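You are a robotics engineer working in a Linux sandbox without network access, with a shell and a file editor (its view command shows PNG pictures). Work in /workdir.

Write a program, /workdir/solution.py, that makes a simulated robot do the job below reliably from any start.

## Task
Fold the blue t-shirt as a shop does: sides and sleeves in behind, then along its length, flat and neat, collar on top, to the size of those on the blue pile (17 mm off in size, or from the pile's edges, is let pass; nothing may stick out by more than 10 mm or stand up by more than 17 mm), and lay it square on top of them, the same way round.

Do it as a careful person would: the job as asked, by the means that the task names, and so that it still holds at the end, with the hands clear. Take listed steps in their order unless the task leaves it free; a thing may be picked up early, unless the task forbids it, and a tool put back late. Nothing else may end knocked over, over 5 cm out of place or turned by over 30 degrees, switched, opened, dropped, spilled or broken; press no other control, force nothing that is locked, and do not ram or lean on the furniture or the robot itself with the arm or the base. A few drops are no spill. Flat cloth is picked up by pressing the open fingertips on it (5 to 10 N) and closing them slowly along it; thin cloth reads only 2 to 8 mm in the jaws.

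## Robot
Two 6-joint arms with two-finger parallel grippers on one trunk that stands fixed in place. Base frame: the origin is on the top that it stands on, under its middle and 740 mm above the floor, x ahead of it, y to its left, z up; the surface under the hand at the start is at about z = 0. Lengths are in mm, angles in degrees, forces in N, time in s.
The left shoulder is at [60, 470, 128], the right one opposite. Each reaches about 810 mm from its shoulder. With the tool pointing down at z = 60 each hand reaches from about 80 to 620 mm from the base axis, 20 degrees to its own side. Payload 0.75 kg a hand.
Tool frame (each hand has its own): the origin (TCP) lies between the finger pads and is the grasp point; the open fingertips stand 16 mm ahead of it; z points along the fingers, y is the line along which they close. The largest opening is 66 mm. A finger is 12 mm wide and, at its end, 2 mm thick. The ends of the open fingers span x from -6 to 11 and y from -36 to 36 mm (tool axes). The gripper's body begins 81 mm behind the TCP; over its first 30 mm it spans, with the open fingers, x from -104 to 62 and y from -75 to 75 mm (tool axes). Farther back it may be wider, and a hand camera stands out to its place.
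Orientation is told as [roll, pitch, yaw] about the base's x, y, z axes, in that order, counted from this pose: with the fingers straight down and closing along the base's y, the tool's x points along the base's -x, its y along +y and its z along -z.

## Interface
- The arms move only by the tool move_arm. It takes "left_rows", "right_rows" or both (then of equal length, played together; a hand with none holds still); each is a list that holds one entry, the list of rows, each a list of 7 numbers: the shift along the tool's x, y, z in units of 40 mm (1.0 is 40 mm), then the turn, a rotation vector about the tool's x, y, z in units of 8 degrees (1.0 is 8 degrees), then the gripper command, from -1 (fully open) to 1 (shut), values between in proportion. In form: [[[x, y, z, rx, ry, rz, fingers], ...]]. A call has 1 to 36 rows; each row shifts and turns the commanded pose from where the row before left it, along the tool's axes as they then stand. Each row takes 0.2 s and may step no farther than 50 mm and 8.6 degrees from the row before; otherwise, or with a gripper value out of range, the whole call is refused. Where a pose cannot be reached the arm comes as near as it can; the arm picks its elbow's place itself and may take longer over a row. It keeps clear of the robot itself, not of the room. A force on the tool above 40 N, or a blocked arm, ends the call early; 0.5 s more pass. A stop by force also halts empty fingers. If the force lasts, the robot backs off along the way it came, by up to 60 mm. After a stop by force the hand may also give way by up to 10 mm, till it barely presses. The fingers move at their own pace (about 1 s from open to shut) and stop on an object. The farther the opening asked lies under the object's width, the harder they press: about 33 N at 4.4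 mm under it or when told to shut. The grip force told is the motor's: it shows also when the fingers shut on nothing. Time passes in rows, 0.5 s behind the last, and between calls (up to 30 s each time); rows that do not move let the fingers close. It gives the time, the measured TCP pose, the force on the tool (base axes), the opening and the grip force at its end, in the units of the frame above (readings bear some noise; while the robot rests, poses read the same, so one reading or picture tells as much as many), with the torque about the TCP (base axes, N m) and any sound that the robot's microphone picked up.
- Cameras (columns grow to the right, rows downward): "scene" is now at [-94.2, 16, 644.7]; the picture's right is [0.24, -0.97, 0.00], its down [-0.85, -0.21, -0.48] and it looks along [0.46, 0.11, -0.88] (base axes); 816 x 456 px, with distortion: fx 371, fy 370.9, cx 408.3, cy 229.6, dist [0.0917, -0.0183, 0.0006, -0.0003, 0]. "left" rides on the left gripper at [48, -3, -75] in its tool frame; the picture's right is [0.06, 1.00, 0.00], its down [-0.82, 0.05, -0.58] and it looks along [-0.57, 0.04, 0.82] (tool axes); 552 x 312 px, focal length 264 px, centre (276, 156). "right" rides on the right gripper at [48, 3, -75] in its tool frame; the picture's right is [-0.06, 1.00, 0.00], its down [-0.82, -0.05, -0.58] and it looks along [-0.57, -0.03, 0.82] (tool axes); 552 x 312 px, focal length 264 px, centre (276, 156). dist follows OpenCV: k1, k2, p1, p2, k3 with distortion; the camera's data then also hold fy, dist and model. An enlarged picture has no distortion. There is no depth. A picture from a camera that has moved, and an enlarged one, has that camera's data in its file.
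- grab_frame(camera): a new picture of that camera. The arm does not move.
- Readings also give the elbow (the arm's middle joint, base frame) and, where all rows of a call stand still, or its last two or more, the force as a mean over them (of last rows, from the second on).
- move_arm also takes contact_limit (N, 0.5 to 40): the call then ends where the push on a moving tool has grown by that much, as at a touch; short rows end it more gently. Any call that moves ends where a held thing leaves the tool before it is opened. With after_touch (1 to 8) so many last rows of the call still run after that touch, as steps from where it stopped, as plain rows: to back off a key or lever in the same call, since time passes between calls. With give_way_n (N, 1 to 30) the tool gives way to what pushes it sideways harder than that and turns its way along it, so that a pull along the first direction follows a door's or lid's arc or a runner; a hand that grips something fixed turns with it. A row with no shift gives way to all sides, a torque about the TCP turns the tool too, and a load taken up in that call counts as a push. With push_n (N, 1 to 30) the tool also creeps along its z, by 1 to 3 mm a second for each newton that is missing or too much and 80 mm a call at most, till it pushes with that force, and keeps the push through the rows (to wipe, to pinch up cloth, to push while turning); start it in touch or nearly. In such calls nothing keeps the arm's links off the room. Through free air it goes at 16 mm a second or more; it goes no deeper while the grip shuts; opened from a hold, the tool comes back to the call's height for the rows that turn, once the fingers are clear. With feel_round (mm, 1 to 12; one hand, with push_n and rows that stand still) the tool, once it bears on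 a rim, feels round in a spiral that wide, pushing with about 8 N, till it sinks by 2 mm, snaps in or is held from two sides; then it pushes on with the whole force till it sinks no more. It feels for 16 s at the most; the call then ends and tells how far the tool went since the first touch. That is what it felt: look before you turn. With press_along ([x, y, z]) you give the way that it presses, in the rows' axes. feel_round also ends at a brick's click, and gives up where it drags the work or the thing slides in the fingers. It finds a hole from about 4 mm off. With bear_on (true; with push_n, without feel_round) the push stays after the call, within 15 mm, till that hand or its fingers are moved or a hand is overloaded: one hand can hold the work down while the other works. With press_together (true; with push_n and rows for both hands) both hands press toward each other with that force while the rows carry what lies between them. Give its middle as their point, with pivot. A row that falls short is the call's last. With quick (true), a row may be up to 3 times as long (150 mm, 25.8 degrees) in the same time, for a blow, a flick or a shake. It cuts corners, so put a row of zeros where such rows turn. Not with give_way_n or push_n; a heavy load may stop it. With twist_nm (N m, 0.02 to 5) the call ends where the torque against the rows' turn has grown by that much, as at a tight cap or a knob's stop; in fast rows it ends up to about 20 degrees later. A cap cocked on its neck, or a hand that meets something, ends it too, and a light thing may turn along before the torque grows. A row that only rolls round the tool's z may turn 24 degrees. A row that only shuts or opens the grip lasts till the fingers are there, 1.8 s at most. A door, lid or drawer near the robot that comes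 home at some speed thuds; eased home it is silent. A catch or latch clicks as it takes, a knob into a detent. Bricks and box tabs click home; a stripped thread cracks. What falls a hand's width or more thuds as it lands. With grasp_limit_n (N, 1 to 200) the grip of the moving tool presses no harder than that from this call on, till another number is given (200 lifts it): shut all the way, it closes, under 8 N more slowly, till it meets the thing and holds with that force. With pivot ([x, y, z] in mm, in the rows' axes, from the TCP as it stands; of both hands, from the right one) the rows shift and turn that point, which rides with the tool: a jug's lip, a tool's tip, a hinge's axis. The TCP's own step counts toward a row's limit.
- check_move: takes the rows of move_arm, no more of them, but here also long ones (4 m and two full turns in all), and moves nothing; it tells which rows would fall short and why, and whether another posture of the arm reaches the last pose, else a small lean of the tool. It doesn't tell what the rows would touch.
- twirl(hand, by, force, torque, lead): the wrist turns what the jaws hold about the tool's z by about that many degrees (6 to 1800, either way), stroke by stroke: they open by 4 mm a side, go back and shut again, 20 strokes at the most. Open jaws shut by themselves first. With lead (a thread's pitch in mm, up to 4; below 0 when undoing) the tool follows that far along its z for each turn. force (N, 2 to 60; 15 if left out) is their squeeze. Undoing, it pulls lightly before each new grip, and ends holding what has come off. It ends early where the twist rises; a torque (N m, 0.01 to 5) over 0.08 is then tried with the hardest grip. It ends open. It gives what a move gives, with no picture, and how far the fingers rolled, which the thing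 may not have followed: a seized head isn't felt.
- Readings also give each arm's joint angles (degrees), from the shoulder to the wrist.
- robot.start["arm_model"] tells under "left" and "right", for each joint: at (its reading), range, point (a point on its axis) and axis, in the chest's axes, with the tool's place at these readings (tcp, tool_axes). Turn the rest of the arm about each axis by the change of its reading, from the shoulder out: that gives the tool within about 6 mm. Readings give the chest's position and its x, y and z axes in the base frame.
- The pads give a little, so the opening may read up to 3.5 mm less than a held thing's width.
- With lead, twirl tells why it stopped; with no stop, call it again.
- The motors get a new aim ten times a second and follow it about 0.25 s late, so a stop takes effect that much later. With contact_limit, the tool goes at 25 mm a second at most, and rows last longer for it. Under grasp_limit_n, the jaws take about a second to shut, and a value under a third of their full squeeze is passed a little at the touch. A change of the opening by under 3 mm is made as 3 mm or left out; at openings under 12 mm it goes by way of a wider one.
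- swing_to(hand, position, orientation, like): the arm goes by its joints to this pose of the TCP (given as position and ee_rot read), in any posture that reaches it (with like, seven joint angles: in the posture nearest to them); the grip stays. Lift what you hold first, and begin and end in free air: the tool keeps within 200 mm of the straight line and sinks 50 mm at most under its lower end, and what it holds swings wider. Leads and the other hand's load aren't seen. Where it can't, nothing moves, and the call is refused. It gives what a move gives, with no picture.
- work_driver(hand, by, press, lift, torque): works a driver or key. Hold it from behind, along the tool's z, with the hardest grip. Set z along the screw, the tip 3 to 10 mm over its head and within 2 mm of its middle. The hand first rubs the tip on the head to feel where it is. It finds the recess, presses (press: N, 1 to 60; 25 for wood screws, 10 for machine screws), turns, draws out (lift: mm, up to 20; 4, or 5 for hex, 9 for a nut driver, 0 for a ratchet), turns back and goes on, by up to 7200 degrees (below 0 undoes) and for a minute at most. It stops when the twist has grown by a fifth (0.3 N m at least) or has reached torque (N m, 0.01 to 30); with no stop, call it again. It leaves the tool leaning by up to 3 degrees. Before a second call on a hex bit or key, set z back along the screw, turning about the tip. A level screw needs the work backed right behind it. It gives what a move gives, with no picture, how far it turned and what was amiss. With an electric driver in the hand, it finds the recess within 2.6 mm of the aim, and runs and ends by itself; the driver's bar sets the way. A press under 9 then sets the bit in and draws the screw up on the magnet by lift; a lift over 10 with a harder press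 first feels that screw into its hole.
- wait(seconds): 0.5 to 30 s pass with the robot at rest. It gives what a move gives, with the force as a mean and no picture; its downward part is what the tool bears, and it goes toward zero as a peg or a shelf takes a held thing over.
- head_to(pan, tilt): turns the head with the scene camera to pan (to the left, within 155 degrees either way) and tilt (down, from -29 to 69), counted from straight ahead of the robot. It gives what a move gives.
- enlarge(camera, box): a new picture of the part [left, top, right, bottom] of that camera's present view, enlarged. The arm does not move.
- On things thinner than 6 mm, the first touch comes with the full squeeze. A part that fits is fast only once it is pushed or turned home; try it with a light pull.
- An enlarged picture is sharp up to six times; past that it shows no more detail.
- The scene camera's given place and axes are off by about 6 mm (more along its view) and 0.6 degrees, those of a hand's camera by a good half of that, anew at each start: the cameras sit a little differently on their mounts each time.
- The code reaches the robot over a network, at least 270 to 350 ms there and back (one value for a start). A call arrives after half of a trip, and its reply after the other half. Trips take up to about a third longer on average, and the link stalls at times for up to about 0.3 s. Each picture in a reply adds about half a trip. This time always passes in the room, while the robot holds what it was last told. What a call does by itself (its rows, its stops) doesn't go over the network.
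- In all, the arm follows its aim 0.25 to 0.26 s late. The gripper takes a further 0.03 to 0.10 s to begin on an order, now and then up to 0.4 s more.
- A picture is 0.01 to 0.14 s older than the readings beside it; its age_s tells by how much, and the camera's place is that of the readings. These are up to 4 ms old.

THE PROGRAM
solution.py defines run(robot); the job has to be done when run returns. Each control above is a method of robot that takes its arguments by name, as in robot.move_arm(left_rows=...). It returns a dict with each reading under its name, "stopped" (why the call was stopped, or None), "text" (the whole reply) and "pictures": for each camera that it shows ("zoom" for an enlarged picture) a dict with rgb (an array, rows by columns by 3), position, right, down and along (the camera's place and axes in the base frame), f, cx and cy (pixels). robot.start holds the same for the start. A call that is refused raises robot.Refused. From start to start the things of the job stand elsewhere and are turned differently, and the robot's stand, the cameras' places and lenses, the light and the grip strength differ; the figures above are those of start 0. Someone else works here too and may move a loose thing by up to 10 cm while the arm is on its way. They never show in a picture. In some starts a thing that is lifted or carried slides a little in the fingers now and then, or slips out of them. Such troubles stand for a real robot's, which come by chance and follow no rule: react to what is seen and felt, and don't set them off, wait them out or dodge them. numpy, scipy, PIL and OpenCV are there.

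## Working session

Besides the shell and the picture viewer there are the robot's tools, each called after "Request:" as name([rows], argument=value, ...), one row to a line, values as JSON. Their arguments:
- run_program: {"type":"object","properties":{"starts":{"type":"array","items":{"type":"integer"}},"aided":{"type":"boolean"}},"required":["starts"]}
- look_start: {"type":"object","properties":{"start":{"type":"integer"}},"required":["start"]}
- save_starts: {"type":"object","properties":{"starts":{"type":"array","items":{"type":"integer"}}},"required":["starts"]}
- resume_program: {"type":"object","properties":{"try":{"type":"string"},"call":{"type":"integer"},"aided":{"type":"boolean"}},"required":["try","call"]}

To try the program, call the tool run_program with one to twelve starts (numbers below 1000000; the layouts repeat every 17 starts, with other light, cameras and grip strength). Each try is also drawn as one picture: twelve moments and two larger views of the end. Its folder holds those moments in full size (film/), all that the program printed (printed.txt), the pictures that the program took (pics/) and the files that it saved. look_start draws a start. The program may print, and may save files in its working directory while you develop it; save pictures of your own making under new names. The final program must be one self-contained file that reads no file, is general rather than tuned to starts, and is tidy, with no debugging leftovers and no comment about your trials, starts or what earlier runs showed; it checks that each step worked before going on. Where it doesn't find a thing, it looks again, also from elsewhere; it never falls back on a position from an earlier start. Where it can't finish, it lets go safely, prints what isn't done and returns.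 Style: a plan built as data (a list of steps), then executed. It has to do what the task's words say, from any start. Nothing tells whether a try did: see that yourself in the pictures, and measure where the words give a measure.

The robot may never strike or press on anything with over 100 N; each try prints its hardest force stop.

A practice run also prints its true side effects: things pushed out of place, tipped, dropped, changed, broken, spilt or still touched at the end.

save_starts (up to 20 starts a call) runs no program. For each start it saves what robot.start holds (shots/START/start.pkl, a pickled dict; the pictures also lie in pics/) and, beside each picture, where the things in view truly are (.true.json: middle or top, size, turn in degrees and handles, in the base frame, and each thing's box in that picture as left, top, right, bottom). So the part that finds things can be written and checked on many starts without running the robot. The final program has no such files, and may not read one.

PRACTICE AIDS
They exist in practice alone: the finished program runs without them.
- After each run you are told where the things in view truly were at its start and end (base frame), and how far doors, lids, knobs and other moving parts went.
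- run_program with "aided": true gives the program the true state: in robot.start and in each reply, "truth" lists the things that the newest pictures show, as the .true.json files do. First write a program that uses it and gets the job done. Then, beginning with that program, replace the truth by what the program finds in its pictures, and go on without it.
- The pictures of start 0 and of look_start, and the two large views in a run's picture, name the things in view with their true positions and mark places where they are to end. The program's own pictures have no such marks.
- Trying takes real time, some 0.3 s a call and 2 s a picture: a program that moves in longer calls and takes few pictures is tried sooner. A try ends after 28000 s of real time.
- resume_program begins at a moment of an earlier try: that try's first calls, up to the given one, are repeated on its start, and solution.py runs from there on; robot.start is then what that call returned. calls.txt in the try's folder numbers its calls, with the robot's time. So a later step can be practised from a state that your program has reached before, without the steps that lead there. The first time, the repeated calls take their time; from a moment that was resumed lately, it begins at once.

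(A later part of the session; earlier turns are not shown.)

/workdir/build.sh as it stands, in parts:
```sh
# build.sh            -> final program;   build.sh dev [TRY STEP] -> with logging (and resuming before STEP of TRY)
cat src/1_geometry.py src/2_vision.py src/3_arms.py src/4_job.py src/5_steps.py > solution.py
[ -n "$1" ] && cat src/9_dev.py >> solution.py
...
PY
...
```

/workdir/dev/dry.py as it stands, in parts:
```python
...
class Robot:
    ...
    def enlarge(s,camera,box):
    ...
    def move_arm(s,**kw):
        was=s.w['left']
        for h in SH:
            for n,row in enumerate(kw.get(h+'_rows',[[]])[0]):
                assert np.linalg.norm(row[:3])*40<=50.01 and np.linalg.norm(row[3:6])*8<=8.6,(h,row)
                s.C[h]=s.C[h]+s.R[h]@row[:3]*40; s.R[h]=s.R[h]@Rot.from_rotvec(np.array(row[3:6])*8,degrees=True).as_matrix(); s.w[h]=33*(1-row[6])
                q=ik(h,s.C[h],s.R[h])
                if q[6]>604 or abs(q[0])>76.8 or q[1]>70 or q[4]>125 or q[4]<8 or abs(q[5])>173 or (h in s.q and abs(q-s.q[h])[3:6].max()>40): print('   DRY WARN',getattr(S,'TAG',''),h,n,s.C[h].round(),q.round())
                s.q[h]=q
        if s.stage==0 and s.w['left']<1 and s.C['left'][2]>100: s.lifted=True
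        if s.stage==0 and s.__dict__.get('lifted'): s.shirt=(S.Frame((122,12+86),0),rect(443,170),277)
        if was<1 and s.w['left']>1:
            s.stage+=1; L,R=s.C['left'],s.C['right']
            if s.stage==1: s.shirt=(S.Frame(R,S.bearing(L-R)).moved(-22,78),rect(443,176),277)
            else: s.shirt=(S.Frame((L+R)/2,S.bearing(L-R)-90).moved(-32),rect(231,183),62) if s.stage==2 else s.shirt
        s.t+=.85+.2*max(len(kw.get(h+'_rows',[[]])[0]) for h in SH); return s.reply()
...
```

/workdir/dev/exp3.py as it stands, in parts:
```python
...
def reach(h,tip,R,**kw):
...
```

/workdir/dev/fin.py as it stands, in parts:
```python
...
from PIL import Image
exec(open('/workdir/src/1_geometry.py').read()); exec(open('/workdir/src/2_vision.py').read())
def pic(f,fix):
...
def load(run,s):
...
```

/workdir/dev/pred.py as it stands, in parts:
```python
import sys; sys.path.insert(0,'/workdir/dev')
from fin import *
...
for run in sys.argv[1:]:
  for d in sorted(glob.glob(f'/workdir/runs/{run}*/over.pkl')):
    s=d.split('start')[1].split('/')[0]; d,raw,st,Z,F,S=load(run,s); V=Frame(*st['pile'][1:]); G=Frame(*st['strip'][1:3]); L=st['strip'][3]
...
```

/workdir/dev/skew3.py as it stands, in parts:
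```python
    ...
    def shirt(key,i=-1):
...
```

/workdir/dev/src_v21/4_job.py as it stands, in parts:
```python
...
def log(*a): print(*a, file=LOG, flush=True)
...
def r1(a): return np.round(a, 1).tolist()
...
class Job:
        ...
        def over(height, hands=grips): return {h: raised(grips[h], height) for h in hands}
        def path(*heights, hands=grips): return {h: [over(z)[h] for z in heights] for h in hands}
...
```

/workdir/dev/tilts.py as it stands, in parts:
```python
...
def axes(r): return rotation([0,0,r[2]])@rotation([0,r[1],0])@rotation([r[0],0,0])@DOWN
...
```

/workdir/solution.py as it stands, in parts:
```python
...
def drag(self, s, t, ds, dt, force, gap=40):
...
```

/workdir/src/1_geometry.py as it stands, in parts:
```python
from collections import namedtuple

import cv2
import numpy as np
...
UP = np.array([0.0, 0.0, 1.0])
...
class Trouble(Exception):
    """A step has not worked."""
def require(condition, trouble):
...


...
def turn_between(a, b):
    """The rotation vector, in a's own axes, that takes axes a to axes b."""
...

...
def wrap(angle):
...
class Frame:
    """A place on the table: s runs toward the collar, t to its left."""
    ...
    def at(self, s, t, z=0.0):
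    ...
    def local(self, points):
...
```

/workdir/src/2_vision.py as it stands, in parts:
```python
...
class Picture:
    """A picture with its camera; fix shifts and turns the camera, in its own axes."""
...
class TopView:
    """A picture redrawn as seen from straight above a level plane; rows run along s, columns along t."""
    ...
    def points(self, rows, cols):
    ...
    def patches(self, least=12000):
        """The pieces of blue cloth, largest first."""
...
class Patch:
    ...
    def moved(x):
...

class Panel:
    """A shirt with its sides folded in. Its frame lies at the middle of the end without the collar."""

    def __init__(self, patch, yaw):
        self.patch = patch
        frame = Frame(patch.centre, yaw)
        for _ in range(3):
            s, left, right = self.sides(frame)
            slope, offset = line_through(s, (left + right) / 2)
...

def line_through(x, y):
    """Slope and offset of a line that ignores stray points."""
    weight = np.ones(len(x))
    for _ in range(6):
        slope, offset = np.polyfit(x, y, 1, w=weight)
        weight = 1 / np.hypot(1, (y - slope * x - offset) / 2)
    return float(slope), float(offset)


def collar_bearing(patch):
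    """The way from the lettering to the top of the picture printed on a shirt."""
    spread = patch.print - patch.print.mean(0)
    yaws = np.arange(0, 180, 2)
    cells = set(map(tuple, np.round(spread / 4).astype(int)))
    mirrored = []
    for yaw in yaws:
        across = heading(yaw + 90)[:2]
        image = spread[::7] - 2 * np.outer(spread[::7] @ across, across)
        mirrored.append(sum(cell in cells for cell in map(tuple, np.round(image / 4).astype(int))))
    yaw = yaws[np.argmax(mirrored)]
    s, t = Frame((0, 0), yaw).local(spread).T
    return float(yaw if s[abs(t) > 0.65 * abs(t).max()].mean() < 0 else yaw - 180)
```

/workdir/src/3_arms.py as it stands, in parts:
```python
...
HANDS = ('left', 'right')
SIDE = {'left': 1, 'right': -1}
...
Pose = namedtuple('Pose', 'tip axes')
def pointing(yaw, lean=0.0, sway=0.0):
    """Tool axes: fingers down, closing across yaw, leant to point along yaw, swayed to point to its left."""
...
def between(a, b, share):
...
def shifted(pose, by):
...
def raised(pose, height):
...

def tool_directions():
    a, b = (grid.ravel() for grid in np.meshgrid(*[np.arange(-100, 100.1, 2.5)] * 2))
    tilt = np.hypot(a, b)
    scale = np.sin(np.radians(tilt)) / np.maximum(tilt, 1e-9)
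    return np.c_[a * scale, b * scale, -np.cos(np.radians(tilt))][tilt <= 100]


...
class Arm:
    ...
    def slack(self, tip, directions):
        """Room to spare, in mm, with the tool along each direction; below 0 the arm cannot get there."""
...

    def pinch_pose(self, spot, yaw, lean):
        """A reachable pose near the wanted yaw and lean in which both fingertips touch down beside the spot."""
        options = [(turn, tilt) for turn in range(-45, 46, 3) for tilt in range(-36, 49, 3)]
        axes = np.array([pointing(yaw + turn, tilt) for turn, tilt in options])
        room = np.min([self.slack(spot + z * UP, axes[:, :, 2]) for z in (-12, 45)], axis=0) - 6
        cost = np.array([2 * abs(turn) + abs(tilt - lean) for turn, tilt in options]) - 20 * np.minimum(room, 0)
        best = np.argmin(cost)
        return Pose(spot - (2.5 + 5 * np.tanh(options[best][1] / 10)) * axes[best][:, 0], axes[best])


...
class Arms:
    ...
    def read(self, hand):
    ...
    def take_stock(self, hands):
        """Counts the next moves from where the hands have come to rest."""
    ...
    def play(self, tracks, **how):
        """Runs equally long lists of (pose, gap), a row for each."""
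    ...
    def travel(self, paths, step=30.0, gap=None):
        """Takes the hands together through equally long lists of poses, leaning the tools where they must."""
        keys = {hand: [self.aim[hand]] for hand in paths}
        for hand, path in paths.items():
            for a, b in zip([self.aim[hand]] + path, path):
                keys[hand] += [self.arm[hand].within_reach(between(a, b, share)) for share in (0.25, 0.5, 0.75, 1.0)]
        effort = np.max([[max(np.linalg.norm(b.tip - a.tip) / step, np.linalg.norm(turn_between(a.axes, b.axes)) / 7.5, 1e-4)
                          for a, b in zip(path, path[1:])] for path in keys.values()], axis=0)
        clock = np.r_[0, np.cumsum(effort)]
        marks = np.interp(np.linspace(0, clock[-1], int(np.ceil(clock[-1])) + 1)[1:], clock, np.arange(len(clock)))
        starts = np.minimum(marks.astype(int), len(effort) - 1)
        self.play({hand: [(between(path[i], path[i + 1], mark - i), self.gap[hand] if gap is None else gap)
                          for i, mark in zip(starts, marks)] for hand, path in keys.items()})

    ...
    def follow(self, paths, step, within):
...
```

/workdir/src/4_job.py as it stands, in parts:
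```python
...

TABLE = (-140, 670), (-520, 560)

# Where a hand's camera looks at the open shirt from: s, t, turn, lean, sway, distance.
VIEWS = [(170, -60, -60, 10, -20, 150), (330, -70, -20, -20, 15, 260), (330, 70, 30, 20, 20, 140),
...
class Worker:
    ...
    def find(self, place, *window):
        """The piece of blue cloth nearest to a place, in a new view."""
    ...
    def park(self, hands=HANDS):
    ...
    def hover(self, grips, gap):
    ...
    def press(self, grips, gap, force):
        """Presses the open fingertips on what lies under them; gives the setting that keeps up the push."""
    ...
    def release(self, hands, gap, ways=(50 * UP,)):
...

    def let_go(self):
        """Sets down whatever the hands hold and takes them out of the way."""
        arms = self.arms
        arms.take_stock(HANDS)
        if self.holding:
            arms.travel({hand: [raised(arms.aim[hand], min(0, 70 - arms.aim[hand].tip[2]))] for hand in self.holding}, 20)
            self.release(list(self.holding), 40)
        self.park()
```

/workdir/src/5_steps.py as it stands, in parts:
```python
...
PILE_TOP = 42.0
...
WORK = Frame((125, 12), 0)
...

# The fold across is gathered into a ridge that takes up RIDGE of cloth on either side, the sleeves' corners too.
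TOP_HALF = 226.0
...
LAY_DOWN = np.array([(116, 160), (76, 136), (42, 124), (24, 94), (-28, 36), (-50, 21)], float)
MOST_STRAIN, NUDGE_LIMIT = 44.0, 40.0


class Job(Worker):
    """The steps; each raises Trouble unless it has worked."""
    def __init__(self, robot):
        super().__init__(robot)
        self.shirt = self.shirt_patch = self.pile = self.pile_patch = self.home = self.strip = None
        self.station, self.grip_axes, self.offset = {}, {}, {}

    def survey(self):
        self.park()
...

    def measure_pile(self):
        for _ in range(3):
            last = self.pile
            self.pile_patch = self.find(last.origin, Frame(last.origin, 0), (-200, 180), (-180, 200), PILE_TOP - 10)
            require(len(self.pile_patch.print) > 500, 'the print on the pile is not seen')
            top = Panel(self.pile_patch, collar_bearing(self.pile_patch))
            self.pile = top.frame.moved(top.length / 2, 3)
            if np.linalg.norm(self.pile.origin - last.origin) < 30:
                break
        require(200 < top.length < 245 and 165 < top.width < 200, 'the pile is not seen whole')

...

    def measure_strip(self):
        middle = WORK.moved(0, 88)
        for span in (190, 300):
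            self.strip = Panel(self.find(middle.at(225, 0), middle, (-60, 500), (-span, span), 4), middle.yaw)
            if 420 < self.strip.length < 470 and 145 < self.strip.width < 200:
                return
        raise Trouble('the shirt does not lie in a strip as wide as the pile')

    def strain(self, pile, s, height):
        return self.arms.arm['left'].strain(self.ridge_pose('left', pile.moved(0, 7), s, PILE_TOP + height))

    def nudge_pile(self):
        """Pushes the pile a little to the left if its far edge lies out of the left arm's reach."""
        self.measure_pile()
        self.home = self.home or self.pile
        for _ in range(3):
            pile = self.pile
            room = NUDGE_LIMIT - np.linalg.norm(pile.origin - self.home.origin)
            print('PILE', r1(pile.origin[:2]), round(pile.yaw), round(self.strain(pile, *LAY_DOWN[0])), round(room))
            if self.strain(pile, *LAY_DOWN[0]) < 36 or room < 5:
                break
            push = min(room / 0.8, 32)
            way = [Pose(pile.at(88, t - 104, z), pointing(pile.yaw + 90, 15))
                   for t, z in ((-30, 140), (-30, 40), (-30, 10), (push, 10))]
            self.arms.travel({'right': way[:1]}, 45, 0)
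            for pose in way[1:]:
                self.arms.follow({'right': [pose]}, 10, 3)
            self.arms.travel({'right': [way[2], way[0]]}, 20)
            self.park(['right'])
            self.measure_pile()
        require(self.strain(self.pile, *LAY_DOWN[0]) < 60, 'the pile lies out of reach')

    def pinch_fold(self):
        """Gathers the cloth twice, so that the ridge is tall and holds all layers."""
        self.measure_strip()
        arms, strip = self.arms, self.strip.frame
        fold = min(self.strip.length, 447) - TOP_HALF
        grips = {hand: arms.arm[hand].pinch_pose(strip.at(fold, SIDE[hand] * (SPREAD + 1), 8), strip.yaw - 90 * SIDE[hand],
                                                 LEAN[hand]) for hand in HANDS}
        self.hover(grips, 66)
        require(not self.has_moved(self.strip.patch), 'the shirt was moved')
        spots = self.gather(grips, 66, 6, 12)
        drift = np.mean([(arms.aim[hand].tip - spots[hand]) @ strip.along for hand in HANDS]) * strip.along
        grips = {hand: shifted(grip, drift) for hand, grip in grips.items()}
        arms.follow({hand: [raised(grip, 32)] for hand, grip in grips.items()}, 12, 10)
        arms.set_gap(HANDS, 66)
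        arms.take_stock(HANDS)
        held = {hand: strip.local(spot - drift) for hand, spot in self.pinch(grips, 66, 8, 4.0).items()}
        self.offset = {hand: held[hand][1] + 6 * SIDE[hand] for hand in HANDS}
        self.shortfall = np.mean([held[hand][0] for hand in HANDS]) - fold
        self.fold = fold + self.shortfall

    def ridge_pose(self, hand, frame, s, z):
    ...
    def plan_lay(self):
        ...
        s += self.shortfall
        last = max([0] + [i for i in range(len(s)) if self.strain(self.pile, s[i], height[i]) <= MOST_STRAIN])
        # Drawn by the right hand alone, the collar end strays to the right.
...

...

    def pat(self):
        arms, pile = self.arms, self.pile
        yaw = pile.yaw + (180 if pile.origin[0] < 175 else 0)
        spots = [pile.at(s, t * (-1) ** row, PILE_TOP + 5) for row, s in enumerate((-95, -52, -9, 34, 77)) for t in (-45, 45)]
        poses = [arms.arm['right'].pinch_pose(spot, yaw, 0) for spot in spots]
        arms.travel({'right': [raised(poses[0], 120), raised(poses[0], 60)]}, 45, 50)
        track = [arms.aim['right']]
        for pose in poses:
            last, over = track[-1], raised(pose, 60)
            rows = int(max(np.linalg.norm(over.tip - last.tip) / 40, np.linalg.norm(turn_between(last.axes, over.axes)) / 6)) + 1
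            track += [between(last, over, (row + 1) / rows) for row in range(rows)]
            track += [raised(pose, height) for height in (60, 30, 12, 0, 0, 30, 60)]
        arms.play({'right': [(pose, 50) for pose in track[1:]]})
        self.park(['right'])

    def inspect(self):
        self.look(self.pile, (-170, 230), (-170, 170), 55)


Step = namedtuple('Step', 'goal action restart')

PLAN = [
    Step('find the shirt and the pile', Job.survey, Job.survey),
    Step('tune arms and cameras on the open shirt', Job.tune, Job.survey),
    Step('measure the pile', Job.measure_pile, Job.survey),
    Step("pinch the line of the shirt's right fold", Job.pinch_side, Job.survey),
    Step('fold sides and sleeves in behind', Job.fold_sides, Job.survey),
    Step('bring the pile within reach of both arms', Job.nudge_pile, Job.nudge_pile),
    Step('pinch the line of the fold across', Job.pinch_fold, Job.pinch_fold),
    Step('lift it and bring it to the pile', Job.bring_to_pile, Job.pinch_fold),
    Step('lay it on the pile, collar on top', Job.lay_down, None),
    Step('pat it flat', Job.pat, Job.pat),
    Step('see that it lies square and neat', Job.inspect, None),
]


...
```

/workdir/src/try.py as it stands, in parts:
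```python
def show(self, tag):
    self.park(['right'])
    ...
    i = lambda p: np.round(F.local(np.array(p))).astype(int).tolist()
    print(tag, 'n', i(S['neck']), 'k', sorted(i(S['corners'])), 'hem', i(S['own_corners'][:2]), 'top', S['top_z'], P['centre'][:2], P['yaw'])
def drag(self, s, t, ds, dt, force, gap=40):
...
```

```bash
cd /workdir; cat > dev/pred2.py <<'EOF'
import sys; sys.path.insert(0,'/workdir/dev')
from fin import *
A=[]
for run in sys.argv[1:]:
  for d in sorted(glob.glob(f'/workdir/runs/{run}*/over.pkl')):
    s=d.split('start')[1].split('/')[0]; d,raw,st,Z,F,S=load(run,s); V=Frame(*st['pile'][1:]); G=Frame(*st['strip'][1:3]); L=st['strip'][3]
    k=F.local(np.array(S['corners'])); far=k[k[:,0]>0,0]; near=k[k[:,0]<0,0]
    fv=TopView(pic([f for r,f in Z if 'inspect' in r[1]][-1],st['fix']),V,(-170,170),(-150,150),56,1); e=V.local(fv.patches()[0].edge)
    pv=TopView(pic([f for r,f in Z if 'measure_pile' in r[1]][0],st['fix']),V,(-170,170),(-150,150),32,1); pe=V.local(pv.patches()[0].edge)
    fe=e[(e[:,0]>60)&(abs(e[:,1])<70),0]; ne=e[(e[:,0]<-60)&(abs(e[:,1])<60),0]
    ov=TopView(Picture(pickle.load(open(d+'/over.pkl','rb'))),V,(-200,160),(-150,150),58,1); oe=V.local(ov.patches()[0].edge)
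    row=[near.mean(),far.mean(),F.local(np.array(S['neck']))[0],F.local(np.array(S['centre']))[0],F.local(np.array(S['own_corners'][:2]))[:,0].mean(),F.local(V.origin)[0],np.median(fe),fe.max(),np.median(ne),np.median(pe[(pe[:,0]>60)&(abs(pe[:,1])<70),0]),np.median(oe[(oe[:,0]>60)&(abs(oe[:,1])<70),0]),np.median(oe[(oe[:,0]<-60)&(abs(oe[:,1])<60),0])]; A.append(row)
    print(s,'true near %+4.0f far %+4.0f neck %+4.0f c %+3.0f hem %+3.0f V%+3.0f | scene far %+4.0f max %+4.0f near %+4.0f pilefar %+4.0f | over far %+4.0f near %+4.0f'%tuple(row))
A=np.array(A); print(A.mean(0).round(1)); print(A.std(0).round(1)); print(np.corrcoef(A.T)[:4].round(2))
EOF
python3 dev/pred2.py 024 029
```

```text
102 true near  -97 far +105 neck +115 c  -0 hem +75 V -9 | scene far +109 max +120 near -111 pilefar +101 | over far +119 near -100
103 true near -105 far  +96 neck +105 c  -7 hem +92 V +2 | scene far +101 max +117 near -122 pilefar +102 | over far +101 near -115
104 true near -105 far +102 neck +104 c  -6 hem +72 V +8 | scene far +104 max +114 near -114 pilefar +102 | over far +107 near -114
105 true near -100 far +107 neck +114 c  +0 hem +76 V -2 | scene far +109 max +119 near -113 pilefar +100 | over far +111 near -103
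107 true near -102 far  +99 neck +104 c  -9 hem +72 V +1 | scene far +107 max +121 near -122 pilefar +102 | over far +111 near -108
110 true near -105 far  +87 neck  +99 c  -8 hem +86 V +6 | scene far  +97 max +122 near -117 pilefar +101 | over far  +96 near -110
111 true near  -99 far +106 neck +105 c  -4 hem +76 V +2 | scene far +103 max +113 near -122 pilefar +102 | over far +106 near -110
113 true near -100 far +105 neck +108 c  -3 hem +78 V-11 | scene far +108 max +121 near -115 pilefar +101 | over far +116 near -101
115 true near  -93 far +109 neck +118 c  +8 hem +106 V +3 | scene far +116 max +127 near -112 pilefar +101 | over far +110 near -106
116 true near  -88 far +112 neck +117 c  +9 hem +99 V -8 | scene far +108 max +121 near -113 pilefar +102 | over far +115 near -103
117 true near -106 far  +97 neck +104 c  -5 hem +84 V +8 | scene far +106 max +113 near -114 pilefar +101 | over far +110 near -105
118 true near  -88 far +107 neck +118 c  +9 hem +94 V +1 | scene far +114 max +126 near -110 pilefar +101 | over far +119 near -104
114 true near -108 far  +96 neck +102 c -11 hem +69 V -6 | scene far +100 max +112 near -122 pilefar +100 | over far +104 near -109
119 true near -109 far  +95 neck +105 c -13 hem +81 V -9 | scene far +105 max +117 near -120 pilefar +102 | over far +109 near -116
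120 true near -114 far +101 neck +100 c -16 hem +82 V -2 | scene far  +99 max +113 near -122 pilefar +102 | over far +106 near -118
122 true near -105 far  +88 neck +104 c -10 hem +91 V -3 | scene far +104 max +117 near -114 pilefar +101 | over far +106 near -110
123 true near -110 far  +92 neck +101 c -15 hem +81 V +2 | scene far  +98 max +109 near -121 pilefar +101 | over far +105 near -116
125 true near -109 far  +97 neck  +95 c -10 hem +76 V -9 | scene far  +99 max +112 near -122 pilefar +101 | over far +110 near -113
126 true near -108 far  +96 neck +106 c  -9 hem +83 V -2 | scene far +104 max +115 near -119 pilefar +102 | over far +114 near -112
129 true near -104 far  +94 neck +109 c  -4 hem +86 V -4 | scene far +106 max +117 near -116 pilefar +101 | over far +114 near -104
131 true near -112 far  +86 neck +101 c -13 hem +84 V -6 | scene far +102 max +113 near -123 pilefar +100 | over far +109 near -110
132 true near -102 far +102 neck +103 c  -8 hem +74 V +2 | scene far +107 max +118 near -115 pilefar +102 | over far +106 near -112
133 true near -112 far  +90 neck  +97 c -16 hem +66 V -6 | scene far  +97 max +112 near -121 pilefar +100 | over far +100 near -121
135 true near -111 far  +89 neck  +95 c -13 hem +81 V +3 | scene far +102 max +115 near -120 pilefar +102 | over far +103 near -119
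[-103.8   98.2  105.5   -6.5   81.7   -1.5  104.4  116.8 -117.5  101.3
  108.6 -110. ]
[6.9 7.3 6.7 7.2 9.2 5.5 4.8 4.5 4.1 0.7 5.7 5.7]
[[ 1.    0.78  0.87  0.96  0.48  0.03  0.79  0.79  0.74  0.08  0.57  0.74]
 [ 0.78  1.    0.76  0.78  0.21 -0.04  0.71  0.51  0.55  0.23  0.59  0.57]
 [ 0.87  0.76  1.    0.9   0.52 -0.08  0.87  0.73  0.75 -0.04  0.7   0.75]
 [ 0.96  0.78  0.9   1.    0.57  0.06  0.83  0.77  0.78 -0.    0.6   0.77]]
```

```bash
cd /workdir; python3 - <<'EOF'
p='src/2_vision.py'; s=open(p).read()
a=s.index('class Panel:'); b=s.index('def line_through')
s=s[:a]+'''def line_through(x, y):
    """Slope and offset of a line that ignores stray points."""
    require(len(x) > 5, 'too little of an edge is seen')
    weight = np.ones(len(x))
    for _ in range(6):
        slope, offset = np.polyfit(x, y, 1, w=weight)
        weight = 1 / np.hypot(1, (y - slope * x - offset) / 2)
    return float(slope), float(offset)


def side_edges(edge, stations):
    """The t of an outline's left and of its right side at each s of the stations."""
    cuts = [edge[abs(edge[:, 0] - s) < 3, 1] for s in stations]
    require(cuts and all(len(cut) for cut in cuts), 'the cloth is shorter than it should be')
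    return np.array([cut.max() for cut in cuts]), np.array([cut.min() for cut in cuts])


class Panel:
    """A shirt with its sides folded in. Its frame lies at the middle of the end without the collar."""

    def __init__(self, patch, yaw):
        frame = Frame(patch.centre, yaw)
        for _ in range(3):
            edge = frame.local(patch.edge)
            stations = np.arange(edge[:, 0].min() + 25, edge[:, 0].max() - 40, 6.0)
            left, right = side_edges(edge, stations)
            slope, offset = line_through(stations, (left + right) / 2)
            frame = frame.moved(0, offset, np.degrees(np.arctan(slope)))
        edge = frame.local(patch.edge)
        self.width = float(np.median(left - right))
        near = edge[(edge[:, 0] < 0) & (abs(edge[:, 1]) < 0.35 * self.width)]
        start = line_through(near[:, 1], near[:, 0])[1]
        self.patch, self.frame, self.length = patch, frame.moved(start), edge[:, 0].max() - start


class Packet:
    """How a folded shirt lies on the pile: how far ahead, and how far to the left at its collar end and at its fold."""

    def __init__(self, patch, pile):
        require(len(patch.print) > 500, 'the print is not on top')
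        edge, marks = pile.local(patch.edge), pile.local(patch.print)
        below = np.percentile(marks[:, 0], 99.5) - marks[:, 0]
        top, middle = marks[abs(below - 14) < 16].mean(0), marks[abs(below - 62) < 23].mean(0)
        axis = np.polyfit([top[0], middle[0]], [top[1], middle[1]], 1)
        # The outline may be the pile's and the print may be off the middle, so both count.
        self.collar_left, self.fold_left = (
            (np.polyval(axis, s) + np.mean(side_edges(edge, s + np.arange(-9, 10, 3)))) / 2 for s in (65, -75))
        self.far_edge = float(np.median(edge[(edge[:, 0] > 0) & (abs(edge[:, 1]) < 70), 0]))
        self.reach = abs(edge).max(0)
        self.turn = wrap(collar_bearing(patch) - pile.yaw)


'''+s[s.index('def collar_bearing'):]
open(p,'w').write(s)
EOF
cat > dev/pred3.py <<'EOF'
import sys; sys.path.insert(0,'/workdir/dev')
from fin import *
A=[]
for run in sys.argv[2:]:
  for d in sorted(glob.glob(f'/workdir/runs/{run}*/over.pkl')):
    s=d.split('start')[1].split('/')[0]; d,raw,st,Z,F,S=load(run,s); V=Frame(*st['pile'][1:])
    k=F.local(np.array(S['corners'])); far=k[k[:,0]>0,1].mean(); near=k[k[:,0]<0,1].mean()
    P=Packet(TopView(pic([f for r,f in Z if 'inspect' in r[1]][-1],st['fix']),V,(-170,230),(-170,170),float(sys.argv[1]),1).patches()[0],V)
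    p=TopView(pic([f for r,f in Z if 'measure_pile' in r[1]][-1],st['fix']),Frame(V.origin,0),(-200,180),(-180,200),32,1).patches(); p=min(p,key=lambda q:np.linalg.norm(q.centre-V.origin[:2])); T=Panel(p,collar_bearing(p)); W=T.frame.moved(T.length/2,3)
    row=[far,P.collar_left,far-P.collar_left,near,P.fold_left,near-P.fold_left,F.local(np.array(S['centre']))[0],P.far_edge,*P.reach,P.turn,T.length,T.width,*V.local(W.origin)]; A.append(row)
    print(s,'far %+3.0f %+3.0f %+3.0f | near %+3.0f %+3.0f %+3.0f | c %+3.0f edge %3.0f | reach %3.0f %3.0f turn %+3.0f | pile %3.0f %3.0f %+.1f %+.1f'%tuple(row))
A=np.array(A); print(A.mean(0).round(1)); print(A.std(0).round(1))
EOF
python3 dev/pred3.py 62 024 029
```

```text
102 far -14 -13  -0 | near  +3  -0  +3 | c  -0 edge 106 | reach 118 105 turn  -7 | pile 219 179 -0.1 +0.0
103 far +11  +9  +2 | near  -4  -2  -2 | c  -7 edge  97 | reach 125 104 turn  +5 | pile 222 179 +0.1 +0.0
104 far  -3  -6  +2 | near  -1  -2  +2 | c  -6 edge 101 | reach 119  98 turn  -2 | pile 220 180 +0.0 -0.0
105 far -10 -10  +0 | near  -3  +0  -3 | c  +0 edge 105 | reach 117  99 turn  -4 | pile 219 178 -0.3 +0.0
107 far  -9 -12  +3 | near  +1  -6  +7 | c  -9 edge 103 | reach 125 101 turn  -3 | pile 223 179 +0.0 +0.0
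110 far  +5  -3  +8 | near  -1  +2  -3 | c  -8 edge  94 | reach 121  96 turn  +0 | pile 219 178 -0.3 -0.0
111 far  -5  -3  -2 | near  -1  -2  +1 | c  -4 edge  98 | reach 128  93 turn  -0 | pile 221 180 -0.0 +0.0
113 far  +5  +3  +2 | near  +1  +1  -0 | c  -3 edge 105 | reach 121  96 turn  +2 | pile 221 181 +0.1 +0.0
115 far  +2  -1  +2 | near  -5  -1  -3 | c  +8 edge 113 | reach 124  98 turn  -2 | pile 219 179 +0.0 +0.1
116 far  +0  -5  +6 | near  +4  -2  +6 | c  +9 edge 105 | reach 118  94 turn  -3 | pile 221 180 -0.0 +0.0
117 far  -7  -3  -5 | near  +6  +4  +2 | c  -5 edge 102 | reach 117 107 turn  -4 | pile 220 185 -0.2 +0.0
118 far -24 -22  -1 | near  +5  +0  +5 | c  +9 edge 110 | reach 124 105 turn -13 | pile 222 180 +0.1 +0.0
114 far  +9  +8  +1 | near  -0  +2  -3 | c -11 edge  95 | reach 126 104 turn  +2 | pile 224 180 +0.5 +0.1
119 far  +1  +3  -2 | near  +1  -0  +1 | c -13 edge 102 | reach 120 103 turn  -1 | pile 221 181 +0.0 +0.0
120 far  -3  +2  -5 | near  +3  +1  +2 | c -16 edge  95 | reach 124  97 turn  +1 | pile 222 177 -0.1 -0.0
122 far  +7  +1  +6 | near  -5  -6  +1 | c -10 edge 101 | reach 118 101 turn  +2 | pile 220 180 -0.0 -0.0
123 far  +0  -2  +2 | near  +3  -5  +7 | c -15 edge  94 | reach 124  95 turn  +1 | pile 219 178 -0.2 +0.0
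125 far +20 +14  +7 | near  -3  +0  -4 | c -10 edge  95 | reach 126 106 turn  +6 | pile 222 178 -0.2 -0.0
126 far  +6  +2  +4 | near +16  +5 +11 | c  -9 edge 100 | reach 122 102 turn  -3 | pile 221 179 +0.3 -0.0
129 far  +1  -4  +5 | near  +3  -1  +4 | c  -4 edge 103 | reach 120 106 turn -180 | pile 220 179 +0.1 -0.0
131 far  -5  -4  -1 | near  +2  -2  +4 | c -13 edge  97 | reach 126 102 turn  -0 | pile 225 179 -0.1 -0.0
132 far +12 +13  -1 | near  -3  +3  -6 | c  -8 edge 103 | reach 117 105 turn  +6 | pile 221 181 -0.1 +0.0
133 far  -4  -7  +3 | near  +7  +5  +2 | c -16 edge  94 | reach 123  94 turn  -5 | pile 219 178 -0.2 +0.0
135 far -16 -20  +4 | near  +1  -4  +5 | c -13 edge 100 | reach 125 100 turn -11 | pile 222 181 +0.1 -0.0
[ -0.9  -2.4   1.6   1.2  -0.4   1.6  -6.5 100.7 122.  100.5  -8.8 220.9
 179.6  -0.    0. ]
[ 9.6  8.9  3.3  4.4  2.9  4.1  7.2  5.   3.4  4.3 35.9  1.6  1.5  0.2
  0. ]
```

```bash
cd /workdir; cat > /tmp/a.py <<'EOF'
import sys; sys.path.insert(0,'/workdir/dev')
from fin import *
d,raw,st,Z,F,S=load('029','129'); V=Frame(*st['pile'][1:])
v=TopView(pic([f for r,f in Z if 'inspect' in r[1]][-1],st['fix']),V,(-170,230),(-170,170),62,1); p=v.patches()[0]
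m=V.local(p.print); print(len(m),np.percentile(abs(m[:,1]),[50,80,90,95,99,100]),m[abs(m[:,1])>70])
# margins of the direction test over all pile pictures
out=[]
for f in sorted(glob.glob('/workdir/runs/02[149]*/over.pkl')):
    run,s=f.split('/')[3].split('_start')
    try: d,raw,st,Z,F,S=load(run,s)
    except Exception as e: continue
    V=Frame(*st['pile'][1:])
    for r,g in Z:
        if 'measure_pile' not in r[1]: continue
        ps=TopView(pic(g,st['fix']),V,(-130,130),(-130,130),32,1).patches()
        if not ps: continue
        m=V.local(ps[0].print); m-=np.median(m,0); t=abs(m[:,1]); out.append((len(m),t.max(),np.percentile(t,99),np.median(m[t>np.percentile(t,92),0])))
out=np.array(out); print(len(out),out.min(0),out.max(0))
EOF
python3 /tmp/a.py
```

```text
6029 [ 14.  27.  39.  49.  57. 103.] [[  52. -103.]
 [  53. -103.]]
64 [5641.   60.   56.  -49.] [6658.   85.   71.  -27.]
```

```bash
cd /workdir; python3 - <<'EOF'
p='src/2_vision.py'; s=open(p).read()
s=s.replace("return float(yaw if s[abs(t) > 0.65 * abs(t).max()].mean() < 0 else yaw - 180)","return float(yaw if np.median(s[abs(t) >= np.percentile(abs(t), 92)]) < 0 else yaw - 180)")
s=s.replace('''    """The way from the lettering to the top of the picture printed on a shirt."""
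''','''    """The way from the lettering, which is the widest part of a shirt's print, up the print's line of symmetry."""
    require(len(patch.print) > 500, 'the print is not seen')
''')
s=s.replace('''        require(len(patch.print) > 500, 'the print is not on top')
        edge, marks''','''        self.turn = wrap(collar_bearing(patch) - pile.yaw)
        edge, marks''').replace('''        self.reach = abs(edge).max(0)
        self.turn = wrap(collar_bearing(patch) - pile.yaw)
''','''        self.reach = abs(edge).max(0)
''')
open(p,'w').write(s)

p='src/1_geometry.py'; s=open(p).read()
s=s.replace("from collections import namedtuple\n","from collections import namedtuple\nfrom contextlib import suppress\n")
open(p,'w').write(s)

p='src/4_job.py'; s=open(p).read()
a=s.index("    def let_go(self):")
s=s[:a]+'''    def drag(self, grip, way):
        """Slides cloth a short way under the right hand's lightly pressing fingertips."""
        arms = self.arms
        self.hover({'right': grip}, 40)
        push = self.press({'right': grip}, 40, 2)
        way = way * (1 + JOINT_LAG / np.linalg.norm(way))
        arms.play({'right': [(shifted(arms.aim['right'], way * row / 6), 40) for row in range(1, 7)]}, **push)
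        arms.take_stock(['right'])
        self.park(['right'])

    def tap(self, poses, gap):
        """Dips the right hand's fingertips to each of the poses."""
        arms = self.arms
        arms.travel({'right': [raised(poses[0], 120), raised(poses[0], 60)]}, 45, gap)
        track = [arms.aim['right']]
        for pose in poses:
            last, over = track[-1], raised(pose, 60)
            rows = int(effort(last, over, 40)) + 1
            track += [between(last, over, (row + 1) / rows) for row in range(rows)]
            track += [raised(pose, height) for height in (60, 30, 12, 0, 0, 30, 60)]
        arms.play({'right': [(pose, gap) for pose in track[1:]]})

    def let_go(self):
        """Sets down whatever the hands hold and takes them out of the way."""
        arms, troubles = self.arms, (Trouble, self.robot.Refused)
        arms.take_stock(HANDS)
        if self.holding:
            with suppress(*troubles):
                arms.travel({hand: [raised(arms.aim[hand], min(0, 70 - arms.aim[hand].tip[2]))] for hand in self.holding}, 20)
            with suppress(*troubles):
                self.release(list(self.holding), 40)
        for hand in HANDS:
            with suppress(*troubles):
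                arms.take_stock([hand])
                self.park([hand])
'''
s=s.replace("TABLE = (-140, 670), (-520, 560)\n","TABLE = (-140, 670), (-520, 560)\nJOINT_LAG = 4.0\n")
open(p,'w').write(s)

p='src/3_arms.py'; s=open(p).read()
s=s.replace('''def tool_directions():''','''def effort(a, b, step):
    """How many rows the way from pose a to pose b takes."""
    return max(np.linalg.norm(b.tip - a.tip) / step, np.linalg.norm(turn_between(a.axes, b.axes)) / 7.5, 1e-4)


def tool_directions():''')
s=s.replace('''        effort = np.max([[max(np.linalg.norm(b.tip - a.tip) / step, np.linalg.norm(turn_between(a.axes, b.axes)) / 7.5, 1e-4)
                          for a, b in zip(path, path[1:])] for path in keys.values()], axis=0)
        clock = np.r_[0, np.cumsum(effort)]
''','''        rows = np.max([[effort(a, b, step) for a, b in zip(path, path[1:])] for path in keys.values()], axis=0)
        clock = np.r_[0, np.cumsum(rows)]
''').replace("starts = np.minimum(marks.astype(int), len(effort) - 1)","starts = np.minimum(marks.astype(int), len(rows) - 1)")
open(p,'w').write(s)

p='src/5_steps.py'; s=open(p).read()
s=s.replace("# The fold across is gathered into a ridge that takes up RIDGE of cloth on either side, the sleeves' corners too.","# The fold across is gathered into a ridge, TOP_HALF from the collar, by two hands that lean in from its ends.")
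s=s.replace("MOST_STRAIN, NUDGE_LIMIT = 44.0, 40.0\n",'''MOST_STRAIN = 44.0
# The pile may be shifted and turned by this much at most, to bring it within the left arm's reach.
NUDGE_SHIFT, NUDGE_TURN = 38.0, 22.0

# Rounds of patting: the fingers' gap, their height over the pile, and the s and t of the spots.
PATS = [(50, 5, (-95, -52, -9, 34, 77), (-45, 45)), (28, 3, (55, 12, -31, -74, -98), (-55, 0, 55))]
# Where the far edge of a shirt that lies square is seen, and how far off the pile's middle any of it may be seen.
FAR_EDGE, MOST_REACH = 98.0, (135.0, 112.0)
''')
s=s.replace("""        self.station, self.grip_axes, self.offset = {}, {}, {}
""","""        self.station, self.grip_axes, self.offset = {}, {}, {}
        self.fold = self.shortfall = 0.0
""")
s=s.replace("""            require(len(self.pile_patch.print) > 500, 'the print on the pile is not seen')
""","")
a=s.index("    def measure_strip"); b=s.index("    def pinch_fold")
s=s[:a]+'''    def measure_strip(self):
        middle = WORK.moved(0, 88)
        for spans in (((-60, 500), (-190, 190)), ((-170, 560), (-300, 300))):
            self.strip = Panel(self.find(middle.at(225, 0), middle, *spans, 4), middle.yaw)
            if 420 < self.strip.length < 470 and 145 < self.strip.width < 200:
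                return
        raise Trouble('the shirt does not lie in a strip as wide as the pile')

    def strain(self, s, height):
        """How hard it is for the left hand to hold the ridge at this place over the pile."""
        return self.arms.arm['left'].strain(self.ridge_pose('left', self.pile.moved(0, 7), s, PILE_TOP + height))

    def push_pile(self, hand, s, depth):
        side = SIDE[hand]
        way = [Pose(self.pile.at(s, side * t, z), pointing(self.pile.yaw - 90 * side, 15))
               for t, z in ((134, 140), (134, 40), (134, 10), (92 - depth, 10))]
        self.arms.travel({hand: way[:1]}, 45, 0)
        for pose in way[1:]:
            self.arms.follow({hand: [pose]}, 10, 3)
        self.arms.travel({hand: [way[2], way[0]]}, 20)
        self.park([hand])

    def nudge_pile(self):
        """Turns the pile a little if the left arm cannot get to its far edge, or not along to its near one."""
        self.measure_pile()
        self.home = self.home or self.pile
        for _ in range(3):
            spent = max(np.linalg.norm(self.pile.origin - self.home.origin) / NUDGE_SHIFT,
                        abs(self.pile.yaw - self.home.yaw) / NUDGE_TURN)
            depth = min(20.0, 36 * (1 - spent))
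            if depth > 5 and self.strain(*LAY_DOWN[0]) > 36:
                self.push_pile('right', 72, depth)
            elif depth > 5 and self.strain(*LAY_DOWN[-1]) > 65:
                self.push_pile('left', 78, depth)
            else:
                break
            self.measure_pile()
        require(self.strain(*LAY_DOWN[0]) < 70, 'the pile lies out of reach')

'''+s[b:]
s=s.replace("self.strain(self.pile, s[i], height[i])","self.strain(s[i], height[i])")
a=s.index("    def pat(self)"); b=s.index("Step = namedtuple")
s=s[:a]+'''    def pat(self):
        pile, arm = self.pile, self.arms.arm['right']
        yaw = pile.yaw + (180 if pile.origin[0] < 175 else 0)
        for gap, height, rows, columns in PATS:
            spots = [pile.at(s, t * (-1) ** row, PILE_TOP + height) for row, s in enumerate(rows) for t in columns]
            self.tap([arm.pinch_pose(spot, yaw, 0) for spot in spots], gap)
        self.park(['right'])

    def measure_packet(self):
        return Packet(self.find(self.pile.origin, self.pile, (-190, 230), (-180, 180), PILE_TOP + 20), self.pile)

    def square_up(self):
        """Slides the end of the shirt that lies farthest off back over the pile."""
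        pile = self.pile
        for _ in range(4):
            packet = self.measure_packet()
            ahead = packet.far_edge - FAR_EDGE
            faults = [(packet.collar_left + 1.5, 6, 55, pile.across), (packet.fold_left + 1.5, 10, -65, pile.across),
                      (ahead, 9, -65 if ahead > 0 else 55, pile.along)]
            off, allowed, s, direction = max(faults, key=lambda fault: abs(fault[0]) / fault[1])
            if abs(off) <= allowed:
                return
            grip = self.arms.arm['right'].pinch_pose(pile.at(s, 0, PILE_TOP + 12), pile.yaw + 90, 0)
            self.drag(grip, -np.clip(off, -25, 25) * direction)

    def inspect(self):
        packet = self.measure_packet()
        require(abs(packet.turn) < 15, 'it does not lie the same way round')
        require(max(abs(packet.collar_left), abs(packet.fold_left), abs(packet.far_edge - FAR_EDGE)) < 14,
                "it lies off the pile's edges")
        require(all(packet.reach < MOST_REACH), 'some of it sticks out')
        print('The shirt lies folded and square on the pile.')


'''+s[b:]
s=s.replace("""    Step('bring the pile within""","""    Step('see that it lies in a strip', Job.measure_strip, Job.measure_strip),
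    Step('bring the pile within""")
s=s.replace("""    Step('see that it lies square and neat'""","""    Step('square it up', Job.square_up, Job.square_up),
    Step('see that it lies square and neat'""")
open(p,'w').write(s)
EOF
cat > src/try.py <<'EOF'
def truth_line(self, tag):
    T = self.robot.enlarge(camera='scene', box=[300, 100, 816, 456]).get('truth')
    if not T: return
    P = max([t for t in T if t['name'].startswith('folded')], key=lambda t: t['centre'][2]); F = Frame(P['centre'], P['yaw'] + 90); S = [t for t in T if t['name'] == 'blue t-shirt'][0]
    k = F.local(np.array(S['corners'])); h = F.local(np.array(S['own_corners'][:2])).mean(0); f, n = k[k[:, 0] > 0].mean(0), k[k[:, 0] < 0].mean(0)
    log('TRUE %s far %+.0f %+.0f near %+.0f %+.0f hem %+.0f %+.0f top %.0f' % (tag, *f, *n, *h, S['top_z']))
_mp = Job.measure_packet
def measure_packet(self):
    p = _mp(self); truth_line(self, 'seen collar %+.0f fold %+.0f ahead %+.0f turn %+.0f reach %.0f %.0f |' % (p.collar_left, p.fold_left, p.far_edge - FAR_EDGE, p.turn, *p.reach)); return p
Job.measure_packet = measure_packet
_pp = Job.push_pile
def push_pile(self, hand, s, depth):
    log('PUSH', hand, round(depth), r1(self.pile.origin[:2]), round(self.pile.yaw)); _pp(self, hand, s, depth)
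Job.push_pile = push_pile
_over = overhead
def overhead(j, name='over.pkl'):
    _over(j, name)
    pile = j.pile; k = int(abs(pile.origin[0] * 1000)) % 3
    s, way = [(-65, -12 * pile.along), (55, 12 * pile.along), (-65, 12 * pile.across)][k]
    log('TRUE extra drag', ['toward near', 'toward far', 'fold to left'][k])
    j.drag(j.arms.arm['right'].pinch_pose(pile.at(s, 0, PILE_TOP + 12), pile.yaw + 90, 0), way); raw = len(RAW); j.measure_packet(); del RAW[raw:]
EOF
sh build.sh; python3 -m pyflakes solution.py 2>/dev/null; python3 dev/dry.py 0 12 16 3 2>&1 | head -40
```

```text
===== 0
   DRY WARN  right 2 [  60. -237.   81.] [ 77. -33. 155.  26.  35. -49. 189.]
   DRY WARN  right 3 [  56. -238.   81.] [ 79. -34. 155.  25.  34. -47. 188.]
   DRY WARN  right 4 [  51. -240.   81.] [ 81. -34. 156.  24.  34. -44. 186.]
   DRY WARN  right 5 [  46. -241.   81.] [ 83. -35. 156.  23.  34. -41. 184.]
   DRY WARN  right 2 [  60. -237.   81.] [ 77. -33. 155.  27.  35. -49. 189.]
   DRY WARN  right 3 [  56. -238.   81.] [ 79. -34. 155.  25.  34. -47. 188.]
   DRY WARN  right 4 [  51. -240.   81.] [ 81. -34. 156.  24.  34. -44. 186.]
   DRY WARN  right 5 [  46. -241.   81.] [ 83. -35. 156.  23.  34. -42. 184.]
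   DRY WARN  right 2 [  60. -237.   81.] [ 77. -33. 155.  26.  35. -49. 189.]
   DRY WARN  right 3 [  56. -238.   81.] [ 79. -34. 155.  25.  34. -47. 188.]
   DRY WARN  right 4 [  51. -240.   81.] [ 81. -34. 156.  24.  34. -44. 186.]
   DRY WARN  right 5 [  46. -241.   81.] [ 83. -35. 156.  22.  34. -41. 184.]
   DRY WARN  right 2 [  60. -237.   81.] [ 77. -33. 155.  26.  35. -49. 189.]
   DRY WARN  right 3 [  56. -238.   81.] [ 79. -34. 155.  25.  34. -47. 188.]
   DRY WARN  right 4 [  51. -240.   81.] [ 81. -34. 156.  24.  34. -44. 186.]
   DRY WARN  right 5 [  46. -241.   81.] [ 83. -35. 156.  23.  34. -41. 184.]
Could not see that it lies square and neat: it lies off the pile's edges.
Not done: see that it lies square and neat.
===== 12
Could not bring the pile within reach of both arms: the pile lies out of reach.
Could not bring the pile within reach of both arms: the pile lies out of reach.
Could not bring the pile within reach of both arms: the pile lies out of reach.
Could not bring the pile within reach of both arms: the pile lies out of reach.
Could not bring the pile within reach of both arms: the pile lies out of reach.
Not done: bring the pile within reach of both arms; pinch the line of the fold across; lift it and bring it to the pile; lay it on the pile, collar on top; pat it flat; square it up; see that it lies square and neat.
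===== 16
Could not pinch the line of the fold across: the shirt was moved.
Could not pinch the line of the fold across: the shirt does not lie in a strip as wide as the pile.
Could not pinch the line of the fold across: the shirt does not lie in a strip as wide as the pile.
Could not pinch the line of the fold across: the shirt does not lie in a strip as wide as the pile.
Could not pinch the line of the fold across: the shirt does not lie in a strip as wide as the pile.
Not done: pinch the line of the fold across; lift it and bring it to the pile; lay it on the pile, collar on top; pat it flat; square it up; see that it lies square and neat.
===== 3
   DRY WARN  right 1 [  36. -230.   81.] [ 77. -30. 154.  39.  37. -72. 193.]
   DRY WARN  right 2 [  31. -230.   81.] [ 79. -30. 154.  38.  36. -70. 193.]
   DRY WARN  right 3 [  26. -230.   81.] [ 81. -30. 154.  38.  36. -68. 192.]
   DRY WARN  right 4 [  21. -229.   81.] [ 83. -30. 154.  37.  35. -66. 192.]
   DRY WARN  right 5 [  17. -229.   81.] [ 85. -30. 154.  36.  34. -64. 192.]
   DRY WARN  right 1 [  36. -230.   81.] [ 77. -30. 154.  39.  37. -72. 193.]
```

```bash
cd /workdir; python3 - <<'EOF'
p='src/3_arms.py'; s=open(p).read()
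s=s.replace('''    def pinch_pose(self, spot, yaw, lean):
        """A reachable pose near the wanted yaw and lean in which both fingertips touch down beside the spot."""
''','''    def pinch_pose(self, spot, yaw, lean, way=0.0):
        """A pose near the wanted yaw and lean in which both fingertips touch down beside the spot and can go the way."""
''').replace("room = np.min([self.slack(spot + z * UP, axes[:, :, 2]) for z in (-12, 45)], axis=0) - 6",
"room = np.min([self.slack(spot + shift, axes[:, :, 2]) for shift in (-12 * UP, 45 * UP, 1.3 * way)], axis=0) - 6")
open(p,'w').write(s)
p='src/5_steps.py'; s=open(p).read()
a=s.index("    def pat(self)"); b=s.index("    def measure_packet")
s=s[:a]+'''    def touch_pose(self, s, t, height, way=0.0):
        """A pose of the right hand with its fingertips on the shirt on the pile."""
        yaw = self.pile.yaw + (180 if self.pile.origin[0] < 175 else 0)
        return self.arms.arm['right'].pinch_pose(self.pile.at(s, t, PILE_TOP + height), yaw, 0, way)

    def pat(self):
        for gap, height, rows, columns in PATS:
            self.tap([self.touch_pose(s, t * (-1) ** row, height) for row, s in enumerate(rows) for t in columns], gap)
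        self.park(['right'])

'''+s[b:]
s=s.replace('''            grip = self.arms.arm['right'].pinch_pose(pile.at(s, 0, PILE_TOP + 12), pile.yaw + 90, 0)
            self.drag(grip, -np.clip(off, -25, 25) * direction)
''','''            way = -np.clip(off, -25, 25) * direction
            self.drag(self.touch_pose(s, 0, 12, way), way)
''')
open(p,'w').write(s)
p='src/try.py'; s=open(p).read()
s=s.replace("j.arms.arm['right'].pinch_pose(pile.at(s, 0, PILE_TOP + 12), pile.yaw + 90, 0)","j.touch_pose(s, 0, 12, way)")
open(p,'w').write(s)
p='dev/dry.py'; s=open(p).read()
s=s.replace("if was<1 and s.w['left']>1:","if was<1 and s.w['left']>1 and not (s.stage==1 and s.w['right']>1 and 'right_rows' not in kw or s.stage==1 and s.C['left'][2]>40):")
open(p,'w').write(s)
EOF
sh build.sh; python3 dev/dry.py 0 16 3 14 11 5 2>&1 | cut -c1-150 | head -40
```

```text
===== 0
The shirt lies folded and square on the pile.
===== 16
   DRY WARN  right 21 [ -33. -199.  121.] [  78.  -11.  137.   54.   66. -119.  276.]
   DRY WARN  right 22 [ -33. -199.  121.] [  78.  -11.  137.   54.   66. -119.  276.]
   DRY WARN  right 23 [ -33. -199.   91.] [  78.   -6.  140.   57.   62. -126.  263.]
   DRY WARN  right 24 [ -33. -200.   73.] [  78.   -3.  141.   59.   60. -130.  257.]
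   DRY WARN  right 25 [ -33. -200.   61.] [  78.   -1.  142.   60.   59. -133.  254.]
   DRY WARN  right 26 [ -33. -200.   61.] [  78.   -1.  142.   60.   59. -133.  254.]
   DRY WARN  right 27 [ -33. -199.   91.] [  78.   -6.  140.   57.   62. -126.  263.]
   DRY WARN  right 28 [ -33. -199.  121.] [  78.  -11.  137.   54.   66. -119.  276.]
The shirt lies folded and square on the pile.
===== 3
The shirt lies folded and square on the pile.
===== 14
The shirt lies folded and square on the pile.
===== 11
The shirt lies folded and square on the pile.
===== 5
Could not see that it lies square and neat: it lies off the pile's edges.
Not done: see that it lies square and neat.
```

```bash
cd /workdir; sh build.sh dev
```

```text
(no output)
```

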